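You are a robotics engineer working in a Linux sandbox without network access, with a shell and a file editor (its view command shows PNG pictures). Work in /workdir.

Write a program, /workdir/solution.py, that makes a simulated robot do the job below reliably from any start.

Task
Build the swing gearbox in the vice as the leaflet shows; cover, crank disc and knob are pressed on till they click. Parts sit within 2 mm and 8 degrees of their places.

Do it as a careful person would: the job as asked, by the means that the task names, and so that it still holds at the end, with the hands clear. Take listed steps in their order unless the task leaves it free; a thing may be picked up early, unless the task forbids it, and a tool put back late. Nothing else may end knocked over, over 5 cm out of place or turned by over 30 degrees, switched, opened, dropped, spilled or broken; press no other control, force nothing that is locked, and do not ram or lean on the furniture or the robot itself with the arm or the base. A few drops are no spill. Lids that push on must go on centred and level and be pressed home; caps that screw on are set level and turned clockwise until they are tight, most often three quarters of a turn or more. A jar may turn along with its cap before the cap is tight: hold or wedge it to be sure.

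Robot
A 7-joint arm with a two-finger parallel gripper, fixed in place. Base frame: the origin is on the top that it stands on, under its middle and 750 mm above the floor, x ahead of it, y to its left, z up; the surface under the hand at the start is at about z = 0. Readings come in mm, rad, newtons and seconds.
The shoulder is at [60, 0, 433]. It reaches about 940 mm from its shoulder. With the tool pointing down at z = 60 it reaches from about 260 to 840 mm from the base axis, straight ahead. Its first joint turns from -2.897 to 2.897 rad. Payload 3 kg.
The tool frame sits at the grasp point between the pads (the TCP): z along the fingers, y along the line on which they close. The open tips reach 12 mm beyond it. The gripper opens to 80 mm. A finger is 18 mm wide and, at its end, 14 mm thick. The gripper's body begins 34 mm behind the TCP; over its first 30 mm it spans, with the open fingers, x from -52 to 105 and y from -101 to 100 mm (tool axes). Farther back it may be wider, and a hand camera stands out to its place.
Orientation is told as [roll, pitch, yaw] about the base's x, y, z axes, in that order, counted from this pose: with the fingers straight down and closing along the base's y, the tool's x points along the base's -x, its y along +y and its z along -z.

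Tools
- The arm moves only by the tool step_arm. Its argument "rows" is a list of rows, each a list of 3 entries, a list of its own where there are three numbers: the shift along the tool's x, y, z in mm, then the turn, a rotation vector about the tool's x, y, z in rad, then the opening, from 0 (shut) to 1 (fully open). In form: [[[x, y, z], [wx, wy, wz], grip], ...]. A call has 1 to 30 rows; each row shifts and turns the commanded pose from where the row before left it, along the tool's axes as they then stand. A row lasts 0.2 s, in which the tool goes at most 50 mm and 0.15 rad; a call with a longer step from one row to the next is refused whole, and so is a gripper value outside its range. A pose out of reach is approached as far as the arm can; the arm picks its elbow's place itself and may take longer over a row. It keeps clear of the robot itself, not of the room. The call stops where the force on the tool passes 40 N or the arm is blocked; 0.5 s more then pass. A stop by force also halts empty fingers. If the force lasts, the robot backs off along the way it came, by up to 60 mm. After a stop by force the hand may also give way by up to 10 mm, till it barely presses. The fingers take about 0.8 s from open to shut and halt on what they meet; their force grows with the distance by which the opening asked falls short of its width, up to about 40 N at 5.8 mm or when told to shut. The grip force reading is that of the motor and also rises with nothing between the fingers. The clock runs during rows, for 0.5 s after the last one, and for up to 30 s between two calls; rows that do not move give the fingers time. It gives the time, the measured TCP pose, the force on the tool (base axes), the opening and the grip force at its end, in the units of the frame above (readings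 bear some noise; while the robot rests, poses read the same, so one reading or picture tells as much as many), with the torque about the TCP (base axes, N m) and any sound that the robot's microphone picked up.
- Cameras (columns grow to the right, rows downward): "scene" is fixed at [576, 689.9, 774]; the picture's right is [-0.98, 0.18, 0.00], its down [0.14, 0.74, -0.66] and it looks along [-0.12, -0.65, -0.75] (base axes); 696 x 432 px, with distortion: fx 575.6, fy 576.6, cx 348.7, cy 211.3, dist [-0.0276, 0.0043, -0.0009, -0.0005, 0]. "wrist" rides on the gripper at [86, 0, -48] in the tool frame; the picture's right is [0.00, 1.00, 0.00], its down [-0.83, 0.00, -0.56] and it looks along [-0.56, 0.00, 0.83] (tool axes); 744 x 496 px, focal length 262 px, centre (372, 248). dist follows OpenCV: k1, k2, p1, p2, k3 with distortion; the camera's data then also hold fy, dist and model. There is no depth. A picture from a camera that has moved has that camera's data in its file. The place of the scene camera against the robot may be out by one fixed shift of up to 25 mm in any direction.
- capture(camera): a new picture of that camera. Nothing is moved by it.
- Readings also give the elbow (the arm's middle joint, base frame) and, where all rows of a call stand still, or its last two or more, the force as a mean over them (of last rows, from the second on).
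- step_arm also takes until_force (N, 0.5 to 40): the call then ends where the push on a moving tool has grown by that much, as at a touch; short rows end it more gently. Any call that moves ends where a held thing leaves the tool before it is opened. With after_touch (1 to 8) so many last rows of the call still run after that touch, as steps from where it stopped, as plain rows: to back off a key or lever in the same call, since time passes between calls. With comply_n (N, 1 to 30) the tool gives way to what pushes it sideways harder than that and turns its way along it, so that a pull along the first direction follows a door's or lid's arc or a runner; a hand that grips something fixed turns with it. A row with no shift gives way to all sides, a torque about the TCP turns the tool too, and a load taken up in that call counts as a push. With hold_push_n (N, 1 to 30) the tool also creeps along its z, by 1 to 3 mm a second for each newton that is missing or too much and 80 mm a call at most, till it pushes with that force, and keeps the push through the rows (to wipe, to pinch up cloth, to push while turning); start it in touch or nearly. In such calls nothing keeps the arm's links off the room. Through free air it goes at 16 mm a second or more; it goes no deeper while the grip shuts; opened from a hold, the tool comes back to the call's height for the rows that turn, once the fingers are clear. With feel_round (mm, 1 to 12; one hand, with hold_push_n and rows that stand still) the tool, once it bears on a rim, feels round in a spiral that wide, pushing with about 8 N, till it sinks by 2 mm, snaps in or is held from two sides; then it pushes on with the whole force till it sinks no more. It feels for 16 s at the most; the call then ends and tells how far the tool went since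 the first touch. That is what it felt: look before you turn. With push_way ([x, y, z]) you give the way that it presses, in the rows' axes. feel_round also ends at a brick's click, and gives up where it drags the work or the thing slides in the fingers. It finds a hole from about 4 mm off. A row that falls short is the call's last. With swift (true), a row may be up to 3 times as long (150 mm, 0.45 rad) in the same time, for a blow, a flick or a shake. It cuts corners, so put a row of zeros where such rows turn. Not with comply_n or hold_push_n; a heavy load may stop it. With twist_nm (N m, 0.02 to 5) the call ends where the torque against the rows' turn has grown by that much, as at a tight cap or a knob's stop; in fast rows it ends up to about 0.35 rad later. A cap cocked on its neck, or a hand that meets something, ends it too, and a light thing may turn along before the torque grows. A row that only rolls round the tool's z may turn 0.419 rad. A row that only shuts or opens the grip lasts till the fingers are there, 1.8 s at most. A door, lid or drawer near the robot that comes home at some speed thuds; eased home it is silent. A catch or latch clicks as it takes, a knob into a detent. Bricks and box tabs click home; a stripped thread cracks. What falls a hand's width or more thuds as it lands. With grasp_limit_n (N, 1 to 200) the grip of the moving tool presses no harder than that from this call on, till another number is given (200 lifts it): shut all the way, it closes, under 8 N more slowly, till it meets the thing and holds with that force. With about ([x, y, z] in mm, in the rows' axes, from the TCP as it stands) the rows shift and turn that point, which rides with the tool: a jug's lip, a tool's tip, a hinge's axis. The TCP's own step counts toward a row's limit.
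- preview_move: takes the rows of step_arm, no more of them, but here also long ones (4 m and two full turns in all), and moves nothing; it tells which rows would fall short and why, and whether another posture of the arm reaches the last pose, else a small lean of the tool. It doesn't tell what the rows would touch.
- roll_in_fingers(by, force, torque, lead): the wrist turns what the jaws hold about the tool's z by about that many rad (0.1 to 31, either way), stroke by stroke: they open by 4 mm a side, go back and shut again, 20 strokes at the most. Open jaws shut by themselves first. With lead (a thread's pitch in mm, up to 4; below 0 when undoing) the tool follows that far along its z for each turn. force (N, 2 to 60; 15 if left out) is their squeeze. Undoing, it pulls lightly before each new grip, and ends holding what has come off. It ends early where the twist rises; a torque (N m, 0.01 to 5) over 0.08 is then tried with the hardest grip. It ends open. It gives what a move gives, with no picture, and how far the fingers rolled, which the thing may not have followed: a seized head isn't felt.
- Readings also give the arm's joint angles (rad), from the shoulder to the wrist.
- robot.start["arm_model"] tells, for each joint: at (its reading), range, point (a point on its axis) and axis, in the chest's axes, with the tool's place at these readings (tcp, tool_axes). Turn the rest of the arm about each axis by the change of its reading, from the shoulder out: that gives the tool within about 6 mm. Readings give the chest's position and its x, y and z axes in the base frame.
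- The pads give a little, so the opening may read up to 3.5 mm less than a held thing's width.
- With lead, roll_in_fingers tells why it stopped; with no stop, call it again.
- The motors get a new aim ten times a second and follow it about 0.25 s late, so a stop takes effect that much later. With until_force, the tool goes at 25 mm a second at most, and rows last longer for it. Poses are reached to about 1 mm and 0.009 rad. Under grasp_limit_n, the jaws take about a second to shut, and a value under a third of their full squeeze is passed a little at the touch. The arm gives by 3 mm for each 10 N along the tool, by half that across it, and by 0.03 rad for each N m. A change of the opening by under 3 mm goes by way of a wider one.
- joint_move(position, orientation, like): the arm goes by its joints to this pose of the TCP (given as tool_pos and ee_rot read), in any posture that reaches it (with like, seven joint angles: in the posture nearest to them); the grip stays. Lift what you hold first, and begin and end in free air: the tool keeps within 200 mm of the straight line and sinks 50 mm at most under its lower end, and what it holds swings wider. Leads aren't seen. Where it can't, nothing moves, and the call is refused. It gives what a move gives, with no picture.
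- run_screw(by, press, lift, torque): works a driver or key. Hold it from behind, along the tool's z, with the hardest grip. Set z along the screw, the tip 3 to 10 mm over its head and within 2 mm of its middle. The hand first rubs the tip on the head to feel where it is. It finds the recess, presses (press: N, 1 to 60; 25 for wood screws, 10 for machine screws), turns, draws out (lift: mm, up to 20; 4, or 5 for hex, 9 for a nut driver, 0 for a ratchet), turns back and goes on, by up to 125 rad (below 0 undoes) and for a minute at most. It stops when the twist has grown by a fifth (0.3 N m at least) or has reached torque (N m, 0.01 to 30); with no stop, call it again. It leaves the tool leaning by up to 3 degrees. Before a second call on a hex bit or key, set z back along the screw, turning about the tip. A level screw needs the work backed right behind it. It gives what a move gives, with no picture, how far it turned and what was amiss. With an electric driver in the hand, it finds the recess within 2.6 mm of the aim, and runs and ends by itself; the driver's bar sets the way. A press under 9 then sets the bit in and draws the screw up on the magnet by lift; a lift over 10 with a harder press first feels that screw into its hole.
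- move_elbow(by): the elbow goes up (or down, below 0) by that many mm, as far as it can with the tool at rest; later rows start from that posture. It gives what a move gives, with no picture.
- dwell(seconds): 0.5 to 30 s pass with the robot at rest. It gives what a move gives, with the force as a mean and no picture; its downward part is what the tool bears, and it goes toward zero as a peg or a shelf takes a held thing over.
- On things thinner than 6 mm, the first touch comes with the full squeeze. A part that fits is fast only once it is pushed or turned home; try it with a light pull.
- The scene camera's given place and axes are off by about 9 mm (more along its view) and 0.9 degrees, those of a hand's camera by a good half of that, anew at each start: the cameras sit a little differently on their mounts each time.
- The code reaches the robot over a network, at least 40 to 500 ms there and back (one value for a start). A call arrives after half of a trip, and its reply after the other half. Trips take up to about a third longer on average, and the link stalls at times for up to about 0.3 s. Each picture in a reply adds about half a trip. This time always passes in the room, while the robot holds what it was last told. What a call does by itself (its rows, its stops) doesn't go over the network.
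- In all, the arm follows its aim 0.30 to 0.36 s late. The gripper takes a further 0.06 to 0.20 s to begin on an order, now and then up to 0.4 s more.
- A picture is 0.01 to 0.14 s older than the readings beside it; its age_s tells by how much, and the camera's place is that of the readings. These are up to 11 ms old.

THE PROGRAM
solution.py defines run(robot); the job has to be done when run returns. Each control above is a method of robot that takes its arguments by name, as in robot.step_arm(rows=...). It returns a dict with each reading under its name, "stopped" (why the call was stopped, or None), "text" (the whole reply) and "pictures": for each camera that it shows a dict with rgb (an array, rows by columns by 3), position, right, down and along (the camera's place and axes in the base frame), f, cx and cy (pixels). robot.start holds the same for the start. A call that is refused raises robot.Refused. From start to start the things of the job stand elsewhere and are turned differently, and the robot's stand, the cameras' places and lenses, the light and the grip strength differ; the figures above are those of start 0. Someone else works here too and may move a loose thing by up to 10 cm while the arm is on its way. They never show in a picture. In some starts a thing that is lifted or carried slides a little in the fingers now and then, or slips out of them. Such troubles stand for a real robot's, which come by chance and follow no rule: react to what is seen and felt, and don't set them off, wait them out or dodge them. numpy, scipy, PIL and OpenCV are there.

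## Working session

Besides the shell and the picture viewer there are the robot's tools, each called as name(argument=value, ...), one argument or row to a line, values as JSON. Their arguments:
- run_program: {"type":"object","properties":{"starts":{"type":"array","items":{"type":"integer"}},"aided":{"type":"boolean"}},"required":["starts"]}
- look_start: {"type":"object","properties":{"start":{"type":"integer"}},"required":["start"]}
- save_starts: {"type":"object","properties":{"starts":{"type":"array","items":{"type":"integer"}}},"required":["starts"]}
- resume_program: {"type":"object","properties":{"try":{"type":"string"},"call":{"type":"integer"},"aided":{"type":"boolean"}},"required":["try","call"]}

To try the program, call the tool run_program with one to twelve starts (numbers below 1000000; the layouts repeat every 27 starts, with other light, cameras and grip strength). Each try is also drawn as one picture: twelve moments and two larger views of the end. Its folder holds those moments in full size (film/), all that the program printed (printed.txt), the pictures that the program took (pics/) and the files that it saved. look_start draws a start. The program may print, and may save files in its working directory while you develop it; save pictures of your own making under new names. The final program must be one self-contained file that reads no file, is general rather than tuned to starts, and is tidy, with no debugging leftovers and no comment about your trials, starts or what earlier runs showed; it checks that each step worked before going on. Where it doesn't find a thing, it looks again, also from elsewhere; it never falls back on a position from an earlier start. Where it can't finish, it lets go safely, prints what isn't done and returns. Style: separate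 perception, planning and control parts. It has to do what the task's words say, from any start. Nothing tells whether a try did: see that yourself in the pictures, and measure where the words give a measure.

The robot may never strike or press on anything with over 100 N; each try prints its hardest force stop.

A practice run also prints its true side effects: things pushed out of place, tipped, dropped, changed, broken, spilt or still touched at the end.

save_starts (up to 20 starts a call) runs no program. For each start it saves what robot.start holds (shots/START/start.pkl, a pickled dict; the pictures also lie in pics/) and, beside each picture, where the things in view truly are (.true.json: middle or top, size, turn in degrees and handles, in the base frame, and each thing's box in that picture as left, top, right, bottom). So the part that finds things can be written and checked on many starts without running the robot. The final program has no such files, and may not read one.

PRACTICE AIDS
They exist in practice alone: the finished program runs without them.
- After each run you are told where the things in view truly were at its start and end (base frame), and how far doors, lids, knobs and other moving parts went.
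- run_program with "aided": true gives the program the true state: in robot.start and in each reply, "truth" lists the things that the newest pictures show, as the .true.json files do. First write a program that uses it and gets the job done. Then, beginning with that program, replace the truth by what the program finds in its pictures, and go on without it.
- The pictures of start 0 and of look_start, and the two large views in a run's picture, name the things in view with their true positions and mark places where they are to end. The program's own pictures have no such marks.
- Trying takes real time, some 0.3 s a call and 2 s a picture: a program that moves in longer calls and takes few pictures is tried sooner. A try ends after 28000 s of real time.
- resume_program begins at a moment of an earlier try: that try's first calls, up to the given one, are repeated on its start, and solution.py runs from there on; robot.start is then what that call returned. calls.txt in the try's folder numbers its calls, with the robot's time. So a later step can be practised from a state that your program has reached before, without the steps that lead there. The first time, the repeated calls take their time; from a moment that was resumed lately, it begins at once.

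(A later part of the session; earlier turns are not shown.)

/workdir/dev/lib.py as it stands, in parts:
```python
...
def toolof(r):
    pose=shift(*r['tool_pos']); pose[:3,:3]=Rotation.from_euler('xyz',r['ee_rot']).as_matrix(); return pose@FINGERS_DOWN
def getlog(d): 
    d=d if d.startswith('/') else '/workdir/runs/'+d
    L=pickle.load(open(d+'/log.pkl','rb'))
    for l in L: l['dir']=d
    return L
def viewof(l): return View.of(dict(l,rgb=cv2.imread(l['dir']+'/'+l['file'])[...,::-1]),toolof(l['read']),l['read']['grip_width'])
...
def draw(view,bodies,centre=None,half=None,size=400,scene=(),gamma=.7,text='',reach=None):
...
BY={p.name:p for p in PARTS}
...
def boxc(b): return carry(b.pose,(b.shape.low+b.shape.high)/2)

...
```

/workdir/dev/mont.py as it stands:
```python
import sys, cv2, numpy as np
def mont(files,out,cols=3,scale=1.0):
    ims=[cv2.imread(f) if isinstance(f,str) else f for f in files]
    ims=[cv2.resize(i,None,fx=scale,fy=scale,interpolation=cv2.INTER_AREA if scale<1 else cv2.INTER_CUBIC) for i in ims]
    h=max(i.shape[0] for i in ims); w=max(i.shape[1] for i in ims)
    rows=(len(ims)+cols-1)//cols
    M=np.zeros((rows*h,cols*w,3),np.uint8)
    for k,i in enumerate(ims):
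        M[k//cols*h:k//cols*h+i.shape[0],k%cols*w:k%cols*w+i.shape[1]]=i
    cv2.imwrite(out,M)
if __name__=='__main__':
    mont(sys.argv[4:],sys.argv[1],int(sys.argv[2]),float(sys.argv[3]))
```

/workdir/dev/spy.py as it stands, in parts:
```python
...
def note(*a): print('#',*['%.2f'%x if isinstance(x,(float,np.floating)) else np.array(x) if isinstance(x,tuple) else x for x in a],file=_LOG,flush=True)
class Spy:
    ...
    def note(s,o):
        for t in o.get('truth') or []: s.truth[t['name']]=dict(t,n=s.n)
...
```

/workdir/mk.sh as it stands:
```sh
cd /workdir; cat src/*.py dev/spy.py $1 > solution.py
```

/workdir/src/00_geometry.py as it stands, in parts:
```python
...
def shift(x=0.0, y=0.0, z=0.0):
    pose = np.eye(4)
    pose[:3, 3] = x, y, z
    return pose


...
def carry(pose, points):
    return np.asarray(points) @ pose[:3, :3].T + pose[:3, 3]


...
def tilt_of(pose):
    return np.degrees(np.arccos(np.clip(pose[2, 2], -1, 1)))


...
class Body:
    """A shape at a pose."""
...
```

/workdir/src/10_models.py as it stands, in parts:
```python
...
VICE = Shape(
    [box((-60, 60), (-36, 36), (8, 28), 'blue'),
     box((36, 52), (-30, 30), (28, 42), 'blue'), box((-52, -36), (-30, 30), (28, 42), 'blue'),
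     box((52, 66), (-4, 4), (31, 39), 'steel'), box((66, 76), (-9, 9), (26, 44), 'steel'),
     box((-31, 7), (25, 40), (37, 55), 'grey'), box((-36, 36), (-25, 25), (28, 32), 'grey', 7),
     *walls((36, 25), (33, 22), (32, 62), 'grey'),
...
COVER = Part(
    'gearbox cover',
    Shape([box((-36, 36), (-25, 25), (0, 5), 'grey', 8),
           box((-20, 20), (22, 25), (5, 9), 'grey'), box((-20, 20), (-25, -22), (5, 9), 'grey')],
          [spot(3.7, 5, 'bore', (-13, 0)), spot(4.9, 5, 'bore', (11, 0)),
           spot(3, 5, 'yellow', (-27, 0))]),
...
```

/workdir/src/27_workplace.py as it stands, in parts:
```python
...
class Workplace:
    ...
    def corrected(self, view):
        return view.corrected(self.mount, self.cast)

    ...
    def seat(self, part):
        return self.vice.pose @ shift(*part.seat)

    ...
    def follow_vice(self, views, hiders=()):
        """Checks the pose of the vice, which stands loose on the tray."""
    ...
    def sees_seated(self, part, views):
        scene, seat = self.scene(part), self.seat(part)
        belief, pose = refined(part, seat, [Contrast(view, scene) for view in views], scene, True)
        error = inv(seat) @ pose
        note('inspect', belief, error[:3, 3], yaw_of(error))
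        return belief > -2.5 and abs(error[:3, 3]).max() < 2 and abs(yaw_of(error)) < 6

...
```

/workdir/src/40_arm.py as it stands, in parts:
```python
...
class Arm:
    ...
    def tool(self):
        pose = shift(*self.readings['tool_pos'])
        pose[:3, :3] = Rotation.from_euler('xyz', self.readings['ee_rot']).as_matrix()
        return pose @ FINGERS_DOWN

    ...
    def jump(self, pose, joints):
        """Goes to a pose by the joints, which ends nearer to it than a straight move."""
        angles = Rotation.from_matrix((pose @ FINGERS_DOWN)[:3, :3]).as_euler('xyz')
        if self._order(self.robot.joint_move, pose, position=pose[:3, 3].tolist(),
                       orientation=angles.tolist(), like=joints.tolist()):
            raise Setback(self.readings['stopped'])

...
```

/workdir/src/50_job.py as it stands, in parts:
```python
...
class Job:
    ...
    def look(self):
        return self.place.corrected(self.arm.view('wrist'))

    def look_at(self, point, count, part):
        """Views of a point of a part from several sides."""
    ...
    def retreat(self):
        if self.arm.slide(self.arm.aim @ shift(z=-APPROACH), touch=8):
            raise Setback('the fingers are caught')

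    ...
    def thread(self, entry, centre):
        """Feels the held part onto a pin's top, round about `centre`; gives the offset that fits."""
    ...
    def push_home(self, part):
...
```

run_program(
  starts=[0,1,2,4,5,9],
  aided=true,
)

```text
start 0: the program ran to its end; ended at 361 s after 245 calls; force stops 0; side effects: none; picture: runs/027_start0/film.png
truly, at the start (base frame, mm): thrust washer middle [583.0, 286.0, 20.0], turned -135.0 degrees; crank gear middle [351.0, 190.0, 21.0], turned -141.0 degrees; clutch shaft middle [626.0, 244.0, 42.0], turned -135.0 degrees; worm wheel middle [679.0, 276.0, 20.0], turned -135.0 degrees; clutch spring middle [665.0, 205.0, 20.0], turned -135.0 degrees; gearbox cover middle [467.0, 35.0, 21.0], turned -135.0 degrees; crank disc middle [631.0, 165.0, 16.0], turned -175.0 degrees; pull knob middle [521.0, 326.0, 11.0], turned -154.0 degrees; gearbox housing middle [535.0, 160.0, 35.0], turned -135.0 degrees; gearbox tray middle [541.0, 166.0, 11.0], turned -135.0 degrees
truly, at the end (base frame, mm): clutch shaft middle [549.0, 174.0, 60.0], turned -135.0 degrees; gearbox cover middle [540.0, 165.0, 67.0], turned -135.0 degrees; crank disc middle [532.0, 157.0, 76.0], turned -136.0 degrees; pull knob middle [549.0, 174.0, 90.0], turned -173.0 degrees; gearbox housing middle [534.0, 159.0, 35.0], turned -135.0 degrees; gearbox tray middle [541.0, 166.0, 11.0], turned -135.0 degrees; gearbox leaflet middle [657.0, -90.0, 133.0], turned -127.0 degrees

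start 1: the program ran to its end; ended at 401 s after 288 calls; force stops 0; side effects: gb knob is still touched; picture: runs/027_start1/film.png
truly, at the start (base frame, mm): thrust washer middle [385.0, 160.0, 20.0], turned 0.0 degrees; crank gear middle [579.0, 79.0, 21.0], turned 89.0 degrees; clutch shaft middle [385.0, 220.0, 42.0], turned 0.0 degrees; worm wheel middle [325.0, 235.0, 20.0], turned 0.0 degrees; clutch spring middle [385.0, 275.0, 20.0], turned 0.0 degrees; gearbox cover middle [645.0, 255.0, 21.0], turned 0.0 degrees; crank disc middle [708.0, 265.0, 19.0], turned -140.0 degrees; pull knob middle [700.0, 160.0, 19.0], turned 167.0 degrees; gearbox housing middle [508.0, 215.0, 35.0], turned 0.0 degrees; gearbox tray middle [500.0, 215.0, 11.0], turned 0.0 degrees; gearbox leaflet middle [598.0, 478.0, 133.0], turned 1.0 degrees
truly, at the end (base frame, mm): clutch shaft middle [486.0, 215.0, 60.0], turned -49.0 degrees; gearbox cover middle [500.0, 215.0, 67.0], turned 0.0 degrees; crank disc middle [510.0, 215.0, 76.0], turned 1.0 degrees; pull knob middle [490.0, 33.0, 68.0], turned 40.0 degrees; gearbox housing middle [508.0, 215.0, 35.0], turned 0.0 degrees; gearbox tray middle [500.0, 215.0, 11.0], turned 0.0 degrees; gearbox leaflet middle [598.0, 478.0, 133.0], turned 1.0 degrees
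pull knob: stopped in row 3: the arm was blocked (upper arm o
pull knob: stopped in row 4: the arm was blocked (upper arm o
pull knob: stopped in row 3: the arm was blocked (upper arm o
pull knob: stopped in row 3: the arm was blocked (upper arm o

start 2: the program ran to its end; ended at 428 s after 304 calls; force stops 0; side effects: gb crank is still touched; picture: runs/027_start2/film.png
truly, at the start (base frame, mm): thrust washer middle [583.0, 286.0, 20.0], turned -135.0 degrees; crank gear middle [658.0, 382.0, 27.0], turned 56.0 degrees; clutch shaft middle [626.0, 244.0, 42.0], turned -135.0 degrees; worm wheel middle [679.0, 276.0, 20.0], turned -135.0 degrees; clutch spring middle [665.0, 205.0, 20.0], turned -135.0 degrees; gearbox cover middle [467.0, 35.0, 21.0], turned -135.0 degrees; crank disc middle [332.0, 17.0, 8.0], turned 170.0 degrees; pull knob middle [562.0, 109.0, 19.0], turned -127.0 degrees; gearbox housing middle [535.0, 160.0, 35.0], turned -135.0 degrees; gearbox tray middle [541.0, 166.0, 11.0], turned -135.0 degrees
truly, at the end (base frame, mm): crank gear middle [533.0, 158.0, 56.0], turned -138.0 degrees; clutch shaft middle [550.0, 175.0, 60.0], turned -135.0 degrees; gearbox cover middle [541.0, 166.0, 67.0], turned -135.0 degrees; crank disc middle [533.0, 157.0, 96.0], turned -136.0 degrees; pull knob middle [562.0, 109.0, 19.0], turned -127.0 degrees; gearbox housing middle [535.0, 160.0, 35.0], turned -135.0 degrees; gearbox tray middle [541.0, 166.0, 11.0], turned -135.0 degrees; gearbox leaflet middle [698.0, -90.0, 133.0], turned -135.0 degrees
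crank disc: the gearbox is not seen where it stood
crank disc: the gearbox is not seen where it stood
crank disc: the gearbox is not seen where it stood
crank disc: the gearbox is not seen where it stood

start 4: the program ran to its end; ended at 805 s after 475 calls; force stops 0; side effects: none; picture: runs/027_start4/film.png
truly, at the start (base frame, mm): thrust washer middle [385.0, 160.0, 20.0], turned 0.0 degrees; crank gear middle [620.0, 335.0, 26.0], turned 33.0 degrees; clutch shaft middle [385.0, 220.0, 42.0], turned 0.0 degrees; worm wheel middle [325.0, 235.0, 20.0], turned 0.0 degrees; clutch spring middle [385.0, 275.0, 20.0], turned 0.0 degrees; gearbox cover middle [645.0, 255.0, 21.0], turned 0.0 degrees; crank disc middle [709.0, 305.0, 21.0], turned -68.0 degrees; pull knob middle [679.0, 100.0, 11.0], turned 131.0 degrees; gearbox housing middle [508.0, 215.0, 35.0], turned 0.0 degrees; gearbox tray middle [500.0, 215.0, 11.0], turned 0.0 degrees; gearbox leaflet middle [558.0, 502.0, 133.0], turned -8.0 degrees
truly, at the end (base frame, mm): clutch shaft middle [487.0, 215.0, 60.0], turned -50.0 degrees; gearbox cover middle [500.0, 215.0, 67.0], turned 0.0 degrees; crank disc middle [511.0, 214.0, 76.0], turned 0.0 degrees; pull knob middle [487.0, 215.0, 90.0], turned 152.0 degrees; gearbox housing middle [508.0, 215.0, 35.0], turned 0.0 degrees; gearbox tray middle [500.0, 215.0, 11.0], turned 0.0 degrees; gearbox leaflet middle [558.0, 502.0, 133.0], turned -8.0 degrees
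pull knob: the gearbox is not seen where it stood
pull knob: it is nowhere to be seen
pull knob: it is nowhere to be seen
pull knob: the camera cannot be brought near enough

start 5: the program ran to its end; ended at 362 s after 216 calls; force stops 0; side effects: gb crank is still touched; picture: runs/027_start5/film.png
truly, at the start (base frame, mm): thrust washer middle [583.0, 286.0, 20.0], turned -135.0 degrees; crank gear middle [445.0, 238.0, 21.0], turned -170.0 degrees; clutch shaft middle [626.0, 244.0, 42.0], turned -135.0 degrees; worm wheel middle [679.0, 276.0, 20.0], turned -135.0 degrees; clutch spring middle [665.0, 205.0, 20.0], turned -135.0 degrees; gearbox cover middle [467.0, 35.0, 21.0], turned -135.0 degrees; crank disc middle [667.0, 100.0, 6.0], turned 50.0 degrees; pull knob middle [533.0, 332.0, 11.0], turned -47.0 degrees; gearbox housing middle [535.0, 160.0, 35.0], turned -135.0 degrees; gearbox leaflet middle [723.0, -85.0, 133.0], turned -134.0 degrees; gearbox tray middle [541.0, 166.0, 11.0], turned -135.0 degrees; blue work shorts middle [272.0, -209.0, 29.0], its own corners (two of the hem, then the upper outer ends) [[216.0, -217.0, 2.0], [291.0, -278.0, 1.0], [291.0, -285.0, 35.0], [211.0, -271.0, 1.0]], the middle of its top edge [343.0, -264.0, 55.0], 24% lying open
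truly, at the end (base frame, mm): crank gear middle [533.0, 159.0, 56.0], turned 180.0 degrees; clutch shaft middle [550.0, 176.0, 60.0], turned -136.0 degrees; gearbox cover middle [541.0, 166.0, 67.0], turned -135.0 degrees; crank disc middle [349.0, 246.0, 54.0], turned 4.0 degrees; pull knob middle [533.0, 332.0, 11.0], turned -47.0 degrees; gearbox housing middle [535.0, 160.0, 35.0], turned -135.0 degrees; gearbox tray middle [541.0, 166.0, 11.0], turned -135.0 degrees
crank disc: stopped in row 3: the arm was blocked (forearm on 
crank disc: stopped in row 3: the arm was blocked (forearm on 
crank disc: stopped in row 3: the arm was blocked (forearm on 
crank disc: stopped in row 3: the arm was blocked (forearm on

start 9: the program ran to its end; ended at 505 s after 307 calls; force stops 0; side effects: gb crank is still touched; picture: runs/027_start9/film.png
truly, at the start (base frame, mm): thrust washer middle [583.0, 286.0, 20.0], turned -135.0 degrees; crank gear middle [739.0, 262.0, 33.0], turned 162.0 degrees; clutch shaft middle [626.0, 244.0, 42.0], turned -135.0 degrees; worm wheel middle [679.0, 276.0, 20.0], turned -135.0 degrees; clutch spring middle [665.0, 205.0, 20.0], turned -135.0 degrees; gearbox cover middle [467.0, 35.0, 21.0], turned -135.0 degrees; crank disc middle [648.0, 117.0, 13.0], turned -162.0 degrees; pull knob middle [519.0, 317.0, 11.0], turned 176.0 degrees; gearbox housing middle [535.0, 160.0, 35.0], turned -135.0 degrees; gearbox leaflet middle [681.0, -84.0, 133.0], turned -130.0 degrees; gearbox tray middle [541.0, 166.0, 11.0], turned -135.0 degrees; blue work shorts middle [272.0, -209.0, 29.0], its own corners (two of the hem, then the upper outer ends) [[216.0, -217.0, 2.0], [291.0, -278.0, 1.0], [291.0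, -285.0, 35.0], [211.0, -271.0, 1.0]], the middle of its top edge [343.0, -264.0, 55.0], 24% lying open
truly, at the end (base frame, mm): crank gear middle [531.0, 156.0, 56.0], turned -175.0 degrees; clutch shaft middle [547.0, 173.0, 60.0], turned -135.0 degrees; gearbox cover middle [539.0, 164.0, 67.0], turned -135.0 degrees; crank disc middle [531.0, 156.0, 96.0], turned -135.0 degrees; pull knob middle [519.0, 317.0, 11.0], turned 176.0 degrees; gearbox housing middle [533.0, 158.0, 35.0], turned -135.0 degrees; gearbox tray middle [541.0, 166.0, 11.0], turned -135.0 degrees; gearbox leaflet middle [681.0, -84.0, 133.0], turned -130.0 degrees
crank disc: it is no longer where it was
crank disc: it is no longer where it was
crank disc: it is no longer where it was
crank disc: the gearbox is not seen where it stood
```

```bash
cd /workdir; for s in 1 5; do echo == $s; grep -m1 -B12 -A3 "blocked" runs/027_start$s/notes.txt | cut -c1-200; done; for s in 0 1 2 4 5 9; do echo == $s; grep -E "^# vice" runs/027_start$s/notes.txt | awk '{printf "%s ", $3}'; echo;  grep -E "^# inspect" runs/027_start$s/notes.txt | awk '{printf "%s ", $3}'; echo; grep -E "^# pregrasp" runs/027_start$s/notes.txt | awk '{printf "%s ", $3}'; echo; grep -m1 -B3 -A1 "let_go" runs/027_start$s/notes.txt| cut -c1-100;  grep -m2 "^# vice" runs/027_start$s/notes.txt | tail -1; done
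```

```text
== 1
273 376s fetch/set_down/go/swing_to/jump [   0.3 -170.3   27.9] y-45 F [-0.  0. -0.] w 11.7 q3 0.0 
274 fetch/set_down/look x077.png
275 378s fetch/set_down/slide [   1.4 -170.3   15.2] y-45 F [-0. -0. -1.] w 11.7 q3 0.0 
276 379s fetch/set_down/let_go/set_opening [   1.2 -170.3   15.1] y-45 F [-0. -0. -0.] w 20.5 q3 0.0 
277 381s fetch/set_opening [   1.2 -170.3   15.1] y-45 F [-0. -0. -0.] w 28.6 q3 0.0 
278 382s fetch/slide [   1.  -170.3   18.2] y-45 F [ 0.  1. -0.] w 28.6 q3 0.0 
279 389s fetch/slide [ -14.7 -155.7   21.2] y-45 F [-0. -0.  0.] w 28.6 q3 -0.2 ARM15 
280 fetch/look x078.png
281 390s fetch/grip/slide [ -15.9 -154.3   21.1] y-45 F [-0.  0. -0.] w 28.6 q3 -0.2 ARM14 
282 391s fetch/grip/settle/jump [ -13.7 -155.1   18.2] y-45 F [ 0. -0.  1.] w 28.6 q3 -0.2 ARM17 
283 393s fetch/grip/set_opening [ -13.7 -155.1   18.1] y-45 F [-1.  0. -0.] w 15.6 q3 -0.2 ARM17 
284 fetch/grip/look x079.png
285 395s fetch/lift/slide [ -14.6 -163.8   36.5] y-45 F [-0.  1. -0.] w 15.6 q3 -0.2 ARM6 stopped in row 3: the arm was blocked (upper arm on something outside); the commanded pose is now the measured
# SETBACK stopped in row 3: the arm was blocked (upper arm on something outside); the commanded pose is now the measured one
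286 397s recover/slide [ -15.3 -165.1   53.8] y-45 F [ 0. -0. -0.] w 15.6 q3 -0.2 ARM-0 stopped in row 4: the arm was blocked (upper arm on something outside); the commanded pose is now the measured
# SETBACK stopped in row 4: the arm was blocked (upper arm on something outside); the commanded pose is now the measured one
== 5
201 334s fetch/set_down/go/swing_to/jump [  70.1 -169.9   28.3] y-135 F [ 0. -0.  1.] w 21.0 q3 0.0 
202 fetch/set_down/look x060.png
203 337s fetch/set_down/slide [  69.2 -170.5   15.2] y-135 F [ 0. -0.  0.] w 21.0 q3 0.0 
204 338s fetch/set_down/let_go/set_opening [  69.3 -170.6   15.2] y-135 F [-0.  0.  0.] w 29.9 q3 0.0 
205 340s fetch/set_opening [  69.3 -170.6   15.1] y-135 F [ 0.  0. -0.] w 33.7 q3 0.0 
206 341s fetch/slide [  69.4 -170.4   19.2] y-135 F [ 0. -0. -1.] w 33.7 q3 0.0 
207 348s fetch/slide [  80.1 -160.3   20.4] y-135 F [-0. -0.  0.] w 33.7 q3 0.1 ARM11 
208 fetch/look x061.png
209 350s fetch/grip/slide [  81.3 -158.5   20.3] y-135 F [-0. -0.  1.] w 33.7 q3 0.1 ARM11 
210 351s fetch/grip/settle/jump [  80.1 -159.6   17.1] y-135 F [-1. -1.  0.] w 33.7 q3 0.2 ARM13 
211 353s fetch/grip/set_opening [  80.3 -159.7   17.1] y-135 F [-0.  0. -1.] w 21.1 q3 0.2 ARM14 
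212 fetch/grip/look x062.png
213 356s fetch/lift/slide [  81.  -168.5   33.6] y-135 F [0. 0. 0.] w 21.1 q3 0.2 ARM2 stopped in row 3: the arm was blocked (forearm on something outside); the commanded pose is now the measured o
# SETBACK stopped in row 3: the arm was blocked (forearm on something outside); the commanded pose is now the measured one
214 358s recover/slide [  81.9 -178.9   37.3] y-135 F [-0. -0. -0.] w 21.1 q3 0.2 ARM2 stopped in row 3: the arm was blocked (forearm on something outside); the commanded pose is now the measured o
# SETBACK stopped in row 3: the arm was blocked (forearm on something outside); the commanded pose is now the measured one
== 0
0.98 0.97 0.89 0.89 0.93 0.87 0.96 0.92 0.92 0.88 0.90 0.66 0.70 0.78 0.69 
2.35 -0.50 1.19 -0.30 0.31 0.27 0.85 2.04 
2.35 3.17 2.02 1.27 3.04 3.53 3.68 4.78 
# thread -0.25 [0.12 0.13] [ 1.5 -0.3  0.5]
32 52s push_home/settle/jump [10.2 -0.2 54.2] y90 F [ 2. -0.  0.] w 13.7 q3 -0.0 
# seat [] -0.25 [0.12 0.13]
33 54s let_go/set_opening [10.2 -0.2 54.2] y90 F [-1.  0.  0.] w 17.7 q3 -0.0 
34 55s jump [ 7.9 -0.7 57.4] y90 F [-0. -0.  1.] w 17.7 q3 -0.0 
# vice 0.97 [ 2.07 -0.07  0.  ] -0.02
== 1
0.94 0.89 0.90 0.92 0.99 0.94 0.98 0.92 0.98 0.87 0.92 0.84 0.64 
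1.92 -0.27 0.86 -1.75 -0.53 0.37 0.52 
3.09 2.71 1.97 1.26 3.71 3.18 3.65 4.25 1.02 
# thread 0.74 [-0.12 -0.11] [ 0.5 -2.   2. ]
33 51s push_home/settle/jump [10.  -0.5 55.6] y90 F [ 1. -2.  3.] w 14.0 q3 -0.0 
# seat [] 0.74 [-0.12 -0.11]
34 52s let_go/set_opening [ 9.3 -0.3 54.6] y90 F [-1.  1. -1.] w 17.7 q3 -0.0 
35 53s jump [ 7.9 -0.5 57.9] y90 F [ 0. -0. -0.] w 17.9 q3 -0.0 
# vice 0.89 [ 0.1  -0.01  0.  ] -0.05
== 2
0.84 0.75 0.88 0.88 0.96 0.95 0.86 0.72 0.84 0.84 0.89 0.58 0.56 0.57 0.57 
1.76 -0.72 0.91 -1.23 0.18 -0.07 
3.44 2.10 2.87 1.64 0.66 2.71 3.70 3.67 3.71 3.47 3.54 
# thread -0.07 [ 0.2  -0.13] [ 0.  -0.1 -0.8]
36 58s push_home/settle/jump [10.2 -0.2 54.8] y-90 F [ 1. -1.  1.] w 14.0 q3 -0.0 
# seat [] 0.13 [ 0.13 -0.06]
37 60s let_go/set_opening [ 9.5 -0.2 54.7] y-90 F [ 1.  1. -0.] w 17.3 q3 -0.0 
38 61s jump [ 8.1  0.2 57.7] y-90 F [-0. -0. -0.] w 17.8 q3 -0.0 
# vice 0.75 [ 0.52 -0.24  0.  ] -0.02
== 4
0.94 0.84 0.95 0.89 0.98 0.92 0.83 0.84 0.98 0.85 0.86 0.70 0.70 0.78 0.50 
1.87 -1.49 0.33 -0.29 -0.91 0.47 0.41 
2.91 1.72 2.91 2.57 2.01 3.31 2.94 2.68 5.03 
# thread -0.33 [-0.21 -0.29] [1.  1.1 0.4]
34 57s push_home/settle/jump [ 9.9  0.1 54.6] y90 F [0. 1. 0.] w 13.6 q3 -0.0 
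# seat [] -0.23 [-0.21 -0.16]
35 58s let_go/set_opening [ 9.4  0.2 55.4] y90 F [-3.  1.  4.] w 17.4 q3 -0.0 
36 60s jump [ 7.6 -0.3 57.5] y90 F [-1.  1.  0.] w 17.5 q3 -0.0 
# vice 0.84 [ 0.24 -0.2   0.  ] 0.13
== 5
0.92 0.76 0.84 0.89 0.83 0.77 0.81 0.85 0.83 0.80 0.87 
1.99 -0.92 0.28 -0.82 -1.13 -1.04 
1.67 2.99 1.62 0.95 3.09 3.21 2.87 
# thread 0.33 [0.05 0.15] [-2.  -0.1  1. ]
32 55s push_home/settle/jump [10.1  0.4 54.7] y90 F [-2.  0.  2.] w 14.2 q3 -0.0 
# seat [] 0.23 [0.05 0.15]
33 56s let_go/set_opening [ 9.6  0.3 54.7] y90 F [ 2.  2. -0.] w 17.5 q3 -0.0 
34 57s jump [ 8.3  0.4 57.7] y90 F [-0.  0.  0.] w 18.1 q3 -0.0 
# vice 0.76 [ 0.04 -0.31  0.  ] -0.19
== 9
0.97 0.76 0.92 0.89 0.94 0.85 0.90 0.75 0.93 0.84 0.79 0.60 
1.25 -1.44 1.32 -0.98 -0.74 0.18 
2.73 2.33 3.04 2.17 1.83 3.13 3.57 1.59 2.25 1.61 2.40 3.87 
# thread -0.38 [-0.05 -0.09] [ 0.  -0.2  0.9]
32 54s push_home/settle/jump [10.1 -0.4 54.4] y90 F [ 1. -0. -0.] w 14.1 q3 -0.0 
# seat [] -0.38 [ 0.09 -0.09]
33 56s let_go/set_opening [ 9.2 -0.3 54.6] y90 F [-1. -0.  1.] w 17.7 q3 -0.0 
34 57s jump [ 7.8 -0.3 58. ] y90 F [-0.  0.  0.] w 17.7 q3 -0.0 
# vice 0.76 [ 2.92 -0.17  0.  ] 0.17
```

```bash
cd /workdir; for r in 027_start{0,1,2,4,5,9} 020_start{0,1,14,2}; do echo -n "$r: "; grep -E "(let_go|release)/set_opening" runs/$r/notes.txt | awk '{print $1}' | while read n; do awk -v n=$n '$1==n-1{a=$2} $1==n{printf "%.1f ", $2-a}' runs/$r/calls.txt; done; echo; done; grep -E "^# (grasp|pregrasp|SETBACK)" runs/027_start9/notes.txt | tail -22; grep -n "look x" runs/027_start0/notes.txt | head -6
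```

```text
027_start0: 2.0 1.5 1.5 1.5 1.5 1.5 1.5 1.5 
027_start1: 1.1 1.4 2.1 1.4 1.3 1.6 1.3 1.3 1.3 
027_start2: 1.2 1.6 1.9 1.6 1.7 1.4 1.4 1.5 1.4 1.6 
027_start4: 1.9 1.5 1.5 1.4 1.6 1.5 1.4 1.5 1.6 
027_start5: 1.3 1.6 1.8 1.6 1.5 1.5 1.6 
027_start9: 1.4 1.7 1.8 1.6 1.5 1.6 1.5 1.8 
020_start0: 2.1 1.8 1.6 1.9 1.8 1.6 1.6 1.7 
020_start1: 1.2 1.4 1.7 1.4 1.4 1.4 1.8 2.4 1.3 
020_start14: 1.2 1.5 1.4 1.4 1.4 1.2 1.4 1.8 
020_start2: 1.3 
# grasp clutch shaft True 0.00 180.00
# pregrasp 2.17 [-0.05 -0.08  0.  ]
# grasp worm wheel True 0.00 180.00
# pregrasp 1.83 [ 0.3  -0.14  0.  ]
# grasp clutch spring True 0.00 180.00
# pregrasp 3.13 [-0.75 -0.74  0.  ]
# grasp gearbox cover True 0.00 180.00
# pregrasp 3.57 [-0.21 -0.03  0.  ]
# grasp crank disc False 57.63 162.37
# pregrasp 1.59 [-1.75  1.78  3.94]
# SETBACK it is no longer where it was
# grasp crank disc False 54.49 165.51
# pregrasp 2.25 [-2.12  2.69  4.74]
# SETBACK it is no longer where it was
# grasp crank disc False 54.96 165.04
# pregrasp 1.61 [-1.27  1.51  2.78]
# SETBACK it is no longer where it was
# grasp crank disc False 53.80 162.20
# pregrasp 2.40 [-0.78  0.9   1.61]
# grasp crank disc True 0.00 180.00
# pregrasp 3.87 [ 0.14 -0.    0.  ]
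# SETBACK the gearbox is not seen where it stood
18:17 fetch/approach/look x008.png
23:21 fetch/grip/look x009.png
25:23 mount/lift/look x010.png
29:27 mount/look x011.png
32:29 mount/look x012.png
43:38 look_at/look x013.png
```

```bash
cd /workdir; cat > /tmp/e.py <<'E'
FROM='027_start0'
def experiment(job,spy):
    arm,part,pl=job.arm,job.part,job.place; V=pl.vice
    def chk(t):
        note(t); 
        try: pl.follow_vice([job.look()])
        except Setback: pass
        pl.vice=V
    chk('start'); job.thread(44.5,(0,0)); chk('threaded'); job.push_home(part); chk('home')
    arm.readings=spy.step_arm(rows=[[[0,0,0],[0,0,0],0]]*2,grasp_limit_n=10); note(arm.readings['text'][-200:]); chk('10N')
    arm.readings=spy.step_arm(rows=[[[0,0,0],[0,0,0],0]]*2,grasp_limit_n=1); chk('1N')
    arm.readings=spy.step_arm(rows=[[[0,0,0],[0,0,0],0]]*2,grasp_limit_n=200); chk('200N')
    arm.readings=spy.step_arm(rows=[[[0,0,0.01],[0,0,0],w/80] for w in (10,12,14,15,16,16.5,16.5,16.5)]); note(arm.readings['text'][:100]); chk('ramp')
    job.part=None
    arm.grip=16.5/80
    arm.jump(V.pose @ shift(-2, 0, 3) @ inv(V.pose) @ arm.aim, arm.joints); chk('off'); job.retreat()
    for w in (17.5,19,21.5,24.4,27.6,31.2,35.2,40):
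        t=arm.readings['time_s']; arm.readings=spy.step_arm(rows=[[[0,0,0],[0,0,0],w/80]]); note(w,arm.opening,arm.readings['time_s']-t)
    pl.sees_seated(part,job.look_at(carry(pl.seat(part),(0,0,3)),1,part))
E
sh mk.sh "dev/resume.py /tmp/e.py"
```

```text
(no output)
```

resume_program(
  try="027_start0",
  call=29,
)

```text
start 0: the program ran to its end; ended at 86 s after 30 calls; force stops 0; side effects: none; picture: runs/028_start0/film.png
truly, at the start (base frame, mm): thrust washer middle [583.0, 286.0, 20.0], turned -135.0 degrees; crank gear middle [351.0, 190.0, 21.0], turned -141.0 degrees; clutch shaft middle [626.0, 244.0, 42.0], turned -135.0 degrees; worm wheel middle [679.0, 276.0, 20.0], turned -135.0 degrees; clutch spring middle [665.0, 205.0, 20.0], turned -135.0 degrees; gearbox cover middle [467.0, 35.0, 21.0], turned -135.0 degrees; crank disc middle [631.0, 165.0, 16.0], turned -175.0 degrees; pull knob middle [521.0, 326.0, 11.0], turned -154.0 degrees; gearbox housing middle [535.0, 160.0, 35.0], turned -135.0 degrees; gearbox tray middle [541.0, 166.0, 11.0], turned -135.0 degrees
truly, at the end (base frame, mm): thrust washer middle [532.0, 156.0, 34.0], turned -113.0 degrees; crank gear middle [351.0, 190.0, 21.0], turned -141.0 degrees; clutch shaft middle [626.0, 244.0, 42.0], turned -135.0 degrees; worm wheel middle [679.0, 276.0, 20.0], turned -135.0 degrees; clutch spring middle [665.0, 205.0, 20.0], turned -135.0 degrees; gearbox cover middle [467.0, 35.0, 21.0], turned -135.0 degrees; crank disc middle [631.0, 165.0, 16.0], turned -175.0 degrees; pull knob middle [521.0, 326.0, 11.0], turned -154.0 degrees; gearbox housing middle [534.0, 159.0, 35.0], turned -135.0 degrees; gearbox tray middle [541.0, 166.0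, 11.0], turned -135.0 degrees; gearbox leaflet middle [657.0, -90.0, 133.0], turned -127.0 degrees
```

```bash
cd /workdir; cat runs/028_start0/notes.txt | grep -v "look x" | cut -c1-130
```

```text
# resumed at 29
1 51s _run_code/<module>/run/resumed [533.  159.4  63.8] y-45 F [ 0. -0.  0.] w 13.8 q3 -0.0 
# start
# vice 0.94 [0.16 0.4  0.  ] 0.21
3 53s thread/settle/jump [10.  -0.3 59.3] y90 F [ 0. -1. -0.] w 13.8 q3 -0.0 
4 54s experiment/thread/jump [10.1 -0.2 54.5] y90 F [ 1. -1. -0.] w 13.8 q3 -0.0 
# thread 0.05 [-0.02  0.11] [ 1.3 -1.3 -0.3]
# threaded
# vice 0.83 [-0.15  0.57  0.  ] 0.21
6 56s push_home/settle/jump [10.1 -0.2 54.6] y90 F [-1.  0. -1.] w 13.8 q3 -0.0 
# seat [] 0.15 [-0.02  0.11]
# home
# vice 0.82 [-0.21  0.56  0.  ] 0.26
8 58s _run_code/<module>/run/experiment [10.1 -0.2 54.5] y90 F [-0.  1.  0.] w 14.2 q3 -0.0 
# , 0.271, 1.197]
elbow: [309.6, 89.3, 625.4]
joints allow a turn about the tool's z of: [1.745, -5.585]
chest position: [0.1, 0.2, 433.0]
chest axes: [[1.0, 0.0, 0.0], [0.0, 1.0, 0.0], [0.0, 0.0, 1.0]]
# 10N
# vice 0.90 [-0.22  0.49  0.  ] 0.21
10 60s _run_code/<module>/run/experiment [10.1 -0.2 54.4] y90 F [-0. -1.  1.] w 14.8 q3 -0.0 
# 1N
# vice 0.87 [-0.15  0.58  0.  ] 0.24
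12 62s _run_code/<module>/run/experiment [10.1 -0.2 54.4] y90 F [-0. -0. -0.] w 14.0 q3 -0.0 
# 200N
# vice 0.88 [-0.18  0.61  0.  ] 0.24
14 65s _run_code/<module>/run/experiment [10.1 -0.4 54.8] y90 F [-1. -1.  1.] w 16.6 q3 -0.0 
# time_s: 64.9
tool_pos: [533.1, 159.4, 55.3]
ee_rot: [-0.068, -0.004, -0.789]
ft_force: [-1.3, -0.9, 
# ramp
# vice 0.88 [2.03 0.55 0.  ] 0.15
16 67s run/experiment/jump [ 7.4  0.  57.9] y90 F [ 0.  0. -0.] w 16.6 q3 -0.0 
# off
# vice 0.94 [2.23 0.4  0.  ] 0.10
18 70s experiment/retreat/slide [ 5.   0.2 93. ] y90 F [-1.  0.  0.] w 16.6 q3 -0.0 
19 71s _run_code/<module>/run/experiment [ 5.1  0.4 93. ] y90 F [0. 0. 0.] w 17.1 q3 -0.0 
# 17.50 17.10 1.70
20 73s _run_code/<module>/run/experiment [ 5.1  0.4 92.9] y90 F [0. 1. 0.] w 19.3 q3 -0.0 
# 19 19.30 1.80
21 75s _run_code/<module>/run/experiment [ 5.1  0.3 92.9] y90 F [0. 0. 0.] w 21.2 q3 -0.0 
# 21.50 21.20 1.70
22 77s _run_code/<module>/run/experiment [ 5.1  0.3 92.9] y90 F [-1. -0.  0.] w 24.4 q3 -0.0 
# 24.40 24.40 1.80
23 78s _run_code/<module>/run/experiment [ 5.1  0.4 92.9] y90 F [ 0. -0. -0.] w 27.5 q3 -0.0 
# 27.60 27.50 1.70
24 80s _run_code/<module>/run/experiment [ 5.1  0.3 92.9] y90 F [ 1. -0. -1.] w 31.4 q3 -0.0 
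# 31.20 31.40 1.70
25 81s _run_code/<module>/run/experiment [ 5.1  0.4 92.9] y90 F [ 0.  1. -0.] w 35.0 q3 -0.0 
# 35.20 35.00 1.10
26 82s _run_code/<module>/run/experiment [ 5.1  0.4 92.9] y90 F [-0.  1.  0.] w 40.3 q3 -0.0 
# 40 40.30 1.30
27 84s experiment/look_at/set_opening [ 5.1  0.3 92.9] y90 F [-0. -0. -1.] w 79.7 q3 -0.0 
28 85s go/swing_to/jump [11.4 45.3 99.6] y90 F [-0.  0.  0.] w 79.7 q3 0.0 
# inspect -3.09 [-1.31 -0.32  0.  ] -0.00
```

```bash
cd /workdir; cat > dev/t_slip.py <<'E'
from lib import *
for d in sys.argv[1:]:
    L=getlog(d); print(d); last=None
    for i,l in enumerate(L):
        s=l['state']
        if not s or not s['part']: continue
        p=BY[s['part']]; T=toolof(l['read']); b=Body(p.shape,T@s['held']); t=l['truth'].get(p.name)
        if not t or t['n']!=l['n']: continue
        e=(t['centre']-boxc(b))@T[:3,:3]; dt=t.get('tilt',0)-tilt_of(b.pose)
        if norm(e-(0,0,-0.6))>1.3 or abs(dt)>2.5: print(' ',i,p.name,l['tag'],e.round(1),t.get('tilt'),'%.0f'%tilt_of(b.pose),l['read']['grip_width'],l['read']['grip_force'])
E
python dev/t_slip.py 027_start{0,1,2,4,5,9} 020_start{0,1,14}
```

```text
027_start0
  40 clutch spring fetch/grip/look [ 0.   0.3 -0.5] 4 0 10.6 21.4
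  41 clutch spring mount/lift/look [-0.2  0.2 -0.8] 4 0 10.5 21.5
  42 clutch spring mount/look [-0.5 -0.1 -0.2] 4 0 10.5 21.5
  43 clutch spring mount/look [-0.3  0.3  0.2] 4 0 10.5 21.7
  48 gearbox cover mount/lift/look [ 0.1 -0.6  0.6] 0 0 49.5 39.6
027_start1
  10 thrust washer mount/lift/look [-0.8 -0.1  0.6] 0 0 14.0 22.4
  35 worm wheel mount/look [-0.6  0.4  0.7] 0 0 27.9 21.7
  50 gearbox cover mount/look [-0.1 -0.3  0.9] 0 0 49.3 22.3
  60 crank disc fetch/set_down/look [-1.1 -0.2  0. ] 1 0 20.9 22.4
  77 pull knob fetch/set_down/look [1.1 0.2 0.3] 87 88 11.7 22.0
  79 pull knob fetch/grip/look [ 1.8  0.  -1.7] 93 88 15.6 21.9
027_start2
  9 thrust washer fetch/grip/look [-0.7 -0.5 -0.8] 3 0 14.0 38.8
  10 thrust washer mount/lift/look [-1.1  0.1 -0.9] 3 0 14.0 39.0
  11 thrust washer mount/look [-1.2 -0.2 -0. ] 2 4 14.0 39.1
027_start4
  55 gearbox cover mount/lift/look [1.1 0.1 0.3] 0 0 49.3 43.9
  56 gearbox cover mount/look [ 1.  -0.   0.8] 0 0 49.3 43.7
027_start5
  10 thrust washer mount/lift/look [-1.   0.2  0.2] 0 0 14.2 25.4
  11 thrust washer mount/look [-1.3  0.  -0.4] 4 4 14.2 25.6
  20 crank gear mount/lift/look [-0.5  0.3  3.1] 1 0 7.0 25.5
  21 crank gear mount/look [ 0.2 -0.   3.2] 1 0 7.0 24.9
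  22 crank gear mount/look [0.1 0.3 2.6] 1 0 7.0 25.0
  49 gearbox cover mount/look [-0.  -0.   0.8] 0 0 49.3 24.6
  62 crank disc fetch/grip/look [-3.   0.1  0.1] 92 109 21.1 24.6
027_start9
  10 thrust washer mount/lift/look [ 0.4  0.1 -1.5] 3 0 14.1 43.4
  11 thrust washer mount/look [-0.5 -0.1 -1.1] 7 4 14.1 42.7
  12 thrust washer mount/look [-0.3  0.3 -0.9] 7 4 14.1 42.7
  27 crank gear mount/lift/look [ 1.2 -0.7 -0.5] 0 0 6.7 43.0
  56 gearbox cover mount/look [0.6 0.1 0.8] 0 0 49.0 43.2
020_start0
  37 worm wheel pick/look [-0.1  0.1  0.8] 0 0 27.7 40.0
  38 worm wheel insert/look [-0.2 -0.2  0.7] 0 0 27.7 39.7
  40 worm wheel insert/look [-0.1  0.6  0.9] 0 0 27.4 40.7
020_start1
  10 thrust washer pick/look [ 1.3 -0.1  1. ] 0 0 14.1 22.1
  11 thrust washer insert/look [1.2 0.3 0.2] 4 4 14.1 22.3
  12 thrust washer insert/look [1.  0.1 0.7] 4 4 14.1 22.0
  29 clutch shaft pick/look [-1.2  0.  -1.2] 0 0 5.3 21.5
  45 clutch spring pick/look [0.1 0.1 0.7] 0 0 10.2 22.2
  48 clutch spring insert/look [0.1 0.1 0.8] 0 0 10.2 21.5
  72 crank disc insert/look [0.5 0.3 0.6] 0 0 20.7 22.1
  73 crank disc insert/look [ 0.2 -0.1  1. ] 0 0 20.7 22.2
  82 pull knob pick/look [1.1 0.5 0.6] 178 179 11.4 22.3
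  83 pull knob set_down/look [0.7 0.7 1.2] 87 88 11.4 21.9
020_start14
```

```bash
cd /workdir; sed -n '/grasp crank gear/,/grasp clutch shaft/p' runs/027_start5/notes.txt | cut -c1-140;  sed -n '/grasp crank disc/,/^208/p' runs/027_start5/notes.txt | cut -c1-140; cat > dev/t_in.py <<'E'
from lib import *
L=getlog(sys.argv[1]); ims=[]
for i in map(int,sys.argv[2:]):
    l=L[i]; s=l['state']; v=viewof(l).corrected(s['mount'],0); p=BY[s['part'] or l['part']]
    b=Body(p.shape,v.tool@s['held'] if s['part'] else s['poses'][p.name])
    ims.append(draw(v,[b],b.middle,max(30,p.shape.radius*1.3),400,text='%d %s'%(i,l['tag'])))
    print(i,l['truth'].get(p.name), boxc(b))
while len(ims)%3: ims.append(ims[0]*0)
cv2.imwrite('v/a.png',np.vstack([np.hstack(ims[i:i+3]) for i in range(0,len(ims),3)]))
E
python dev/t_in.py 027_start5 19 20 21 60 61 62
```

```text
# grasp crank gear True 0.00 180.00
50 89s fetch/approach/set_opening [125.  -71.9  98.4] y-30 F [ 0.  1. -0.] w 20.4 q3 0.0 
51 93s fetch/approach/go/swing_to/swing_to/jump [ 69.3 -90.2  87.1] y-142 F [0. 0. 0.] w 20.4 q3 0.0 
52 97s fetch/approach/go/swing_to/swing_to/jump [  16.1 -118.4   75.2] y105 F [0. 0. 0.] w 20.4 q3 -0.0 
53 fetch/approach/look x018.png
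# pregrasp 2.99 [ 0.25 -0.47  0.  ]
54 100s fetch/grip/slide [  16.2 -118.5   43.6] y105 F [-0.  1. -1.] w 20.4 q3 -0.0 
55 101s fetch/grip/settle/jump [  16.1 -118.5   40.3] y105 F [ 0. -0.  0.] w 20.4 q3 -0.0 
56 103s fetch/grip/set_opening [  16.1 -118.5   40.4] y105 F [-1.  0.  0.] w 7.0 q3 -0.0 
57 fetch/grip/look x019.png
58 105s mount/lift/slide [  16.7 -119.1   75.1] y105 F [-0.  0. -1.] w 7.0 q3 -0.0 
59 mount/lift/look x020.png
60 107s mount/go/swing_to/jump [  16.6 -119.   133.6] y105 F [ 0.  0. -1.] w 7.0 q3 -0.0 
61 109s mount/go/swing_to/jump [ 10.9   0.6 133.6] y90 F [-1.  0.  0.] w 7.0 q3 0.0 
62 110s mount/go/swing_to/jump [ 10.9   0.4 115.2] y90 F [-0. -0. -1.] w 7.0 q3 0.0 
63 mount/look x021.png
# vice 0.84 [ 0.19 -0.13  0.  ] 0.07
64 113s mount/slide [12.   1.  90.6] y90 F [ 1. -0. -0.] w 7.0 q3 0.0 
65 mount/look x022.png
66 114s mount/thread/settle/jump [11.1  0.1 87.5] y90 F [ 0.  1. -1.] w 7.0 q3 0.0 
67 116s mount/thread/jump [11.3  0.3 82.3] y90 F [ 0.  0. -0.] w 7.0 q3 0.0 
# thread -0.20 [ 0.3  -0.24] [ 0.5  0.  -0.5]
68 117s push_home/slide [10.7  0.5 77.9] y90 F [-0.  0.  0.] w 7.0 q3 0.0 stopped in row 5: the force on the tool changed by as much as was 
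# seat [] 1.90 [-0.27 -0.05]
69 119s let_go/set_opening [10.7  0.5 77.9] y90 F [-0. -0. -0.] w 14.1 q3 0.0 
70 121s retreat/slide [ 11.2   0.7 112.6] y90 F [-1. -0. -0.] w 14.1 q3 0.0 
71 123s look_at/set_opening [ 11.2   0.7 112.7] y90 F [0. 0. 0.] w 80.1 q3 0.0 
72 125s look_at/go/swing_to/jump [ 10.7 -14.8  98.6] y90 F [0. 0. 0.] w 80.1 q3 0.0 
73 look_at/look x023.png
74 127s look_at/go/swing_to/jump [-84.5  69.2  98.6] y90 F [ 1. -0.  0.] w 80.1 q3 -0.3 
75 look_at/look x024.png
# vice 0.89 [ 0.2  -0.21  0.  ] 0.08
# inspect -0.92 [-0.06 -0.48  0.  ] 0.00
# grasp clutch shaft True 0.00 180.00
# grasp crank disc False 163.37 146.22
189 314s fetch/approach/set_opening [-88.   27.3  98.7] y-60 F [ 0. -0. -1.] w 26.4 q3 -0.0 
190 317s fetch/approach/go/swing_to/jump [-17.8 140.4  48. ] y-149 F [1. 0. 1.] w 26.4 q3 -0.3 
191 fetch/approach/look x057.png
# pregrasp 2.87 [-0.12  0.61  0.07]
192 320s fetch/grip/slide [-35.9 137.1  22.5] y-149 F [-1.  0.  0.] w 26.4 q3 -0.3 
193 321s fetch/grip/settle/jump [-37.  136.2  19. ] y-149 F [-1.  1.  1.] w 26.4 q3 -0.2 
194 323s fetch/grip/set_opening [-37.3 136.   19. ] y-150 F [1. 1. 0.] w 21.0 q3 -0.2 
195 fetch/grip/look x058.png
196 325s fetch/lift/slide [-36.9 136.9  54.2] y-150 F [0. 0. 1.] w 21.0 q3 -0.3 
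197 fetch/lift/look x059.png
198 327s fetch/set_down/go/swing_to/jump [-36.4 136.3 133.7] y-150 F [ 0. -0.  0.] w 21.0 q3 -0.3 
199 330s fetch/set_down/go/swing_to/swing_to/jump [  -6.9 -122.2  104.5] y-138 F [-0. -1.  1.] w 21.0 q3 -0.1 
200 333s fetch/set_down/go/swing_to/swing_to/jump [  69.7 -170.6  133.7] y-135 F [ 0. -0.  1.] w 21.0 q3 0.0 
201 334s fetch/set_down/go/swing_to/jump [  70.1 -169.9   28.3] y-135 F [ 0. -0.  1.] w 21.0 q3 0.0 
202 fetch/set_down/look x060.png
203 337s fetch/set_down/slide [  69.2 -170.5   15.2] y-135 F [ 0. -0.  0.] w 21.0 q3 0.0 
204 338s fetch/set_down/let_go/set_opening [  69.3 -170.6   15.2] y-135 F [-0.  0.  0.] w 29.9 q3 0.0 
205 340s fetch/set_opening [  69.3 -170.6   15.1] y-135 F [ 0.  0. -0.] w 33.7 q3 0.0 
206 341s fetch/slide [  69.4 -170.4   19.2] y-135 F [ 0. -0. -1.] w 33.7 q3 0.0 
207 348s fetch/slide [  80.1 -160.3   20.4] y-135 F [-0. -0.  0.] w 33.7 q3 0.1 ARM11 
208 fetch/look x061.png
19 {'name': 'crank gear', 'centre': [446.0, 239.0, 21.0], 'size': [36.0, 36.0, 41.0], 'yaw': -170.0, 'tilt': 0, 'foot_top_z': [0.0, 41.0], 'n': 57} [445.36 239.    20.38]
20 {'name': 'crank gear', 'centre': [445.0, 239.0, 52.0], 'size': [36.0, 36.0, 41.0], 'yaw': -165.0, 'tilt': 1, 'foot_top_z': [32.0, 73.0], 'n': 59} [444.46 239.    55.08]
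21 {'name': 'crank gear', 'centre': [533.0, 159.0, 92.0], 'size': [36.0, 36.0, 41.0], 'yaw': 180.0, 'tilt': 1, 'foot_top_z': [72.0, 113.0], 'n': 63} [533.17 158.88  95.18]
60 {'name': 'crank disc', 'centre': [371.0, 223.0, 24.0], 'size': [22.0, 22.0, 16.0], 'yaw': 33.0, 'tilt': 109, 'foot_top_z': [7.0, 41.0], 'n': 202} [371.11 223.35  23.62]
61 {'name': 'crank disc', 'centre': [375.0, 228.0, 11.0], 'size': [22.0, 22.0, 16.0], 'yaw': -2.0, 'tilt': 90, 'foot_top_z': [-2.0, 24.0], 'n': 208} [371.31 224.45  10.52]
62 {'name': 'crank disc', 'centre': [371.0, 227.0, 12.0], 'size': [22.0, 22.0, 16.0], 'yaw': 4.0, 'tilt': 92, 'foot_top_z': [-4.0, 27.0], 'n': 212} [371.14 224.42  10.53]
```

View /workdir/v/a.png

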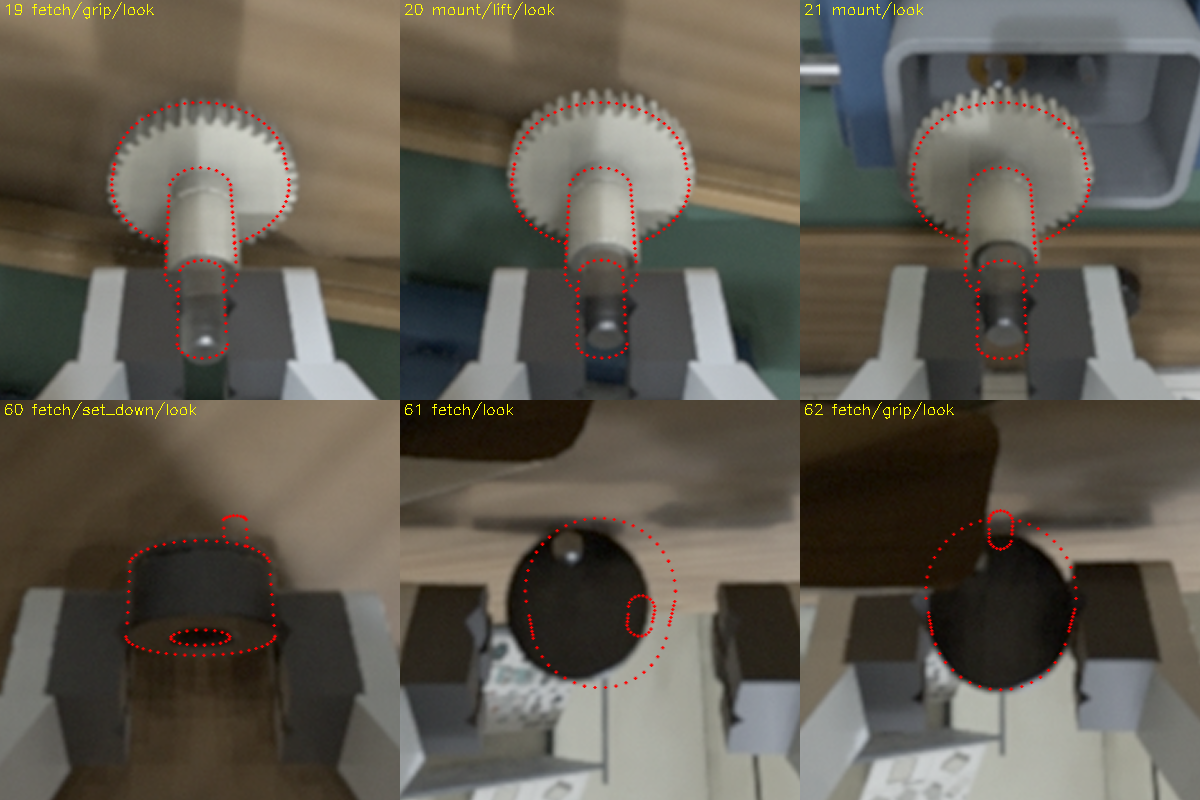

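```bash
cd /workdir; cat > dev/t_v2.py <<'E'
from lib import *
ims=[]
for d,part,tag in (('027_start2','crank disc','mount/look'),('027_start4','pull knob','look_at/look'),('027_start9','crank disc','mount/look'),('027_start5','thrust washer','look_at/look')):
    l=[l for l in getlog(d) if l['part']==part and l['tag']==tag][0]; s=l['state']; v=viewof(l).corrected(s['mount'],0)
    B=[Body(VICE,s['vice'])]+[Body(COVER.shape,s['vice']@shift(0,0,62))]*('gearbox cover' in s['fitted'])
    ims.append(draw(v,B,size=744,scene=B,reach=2,gamma=.55))
cv2.imwrite('v/a.png',np.vstack([np.hstack(ims[:2]),np.hstack(ims[2:])]))
E
python dev/t_v2.py
```

```text
(no output)
```

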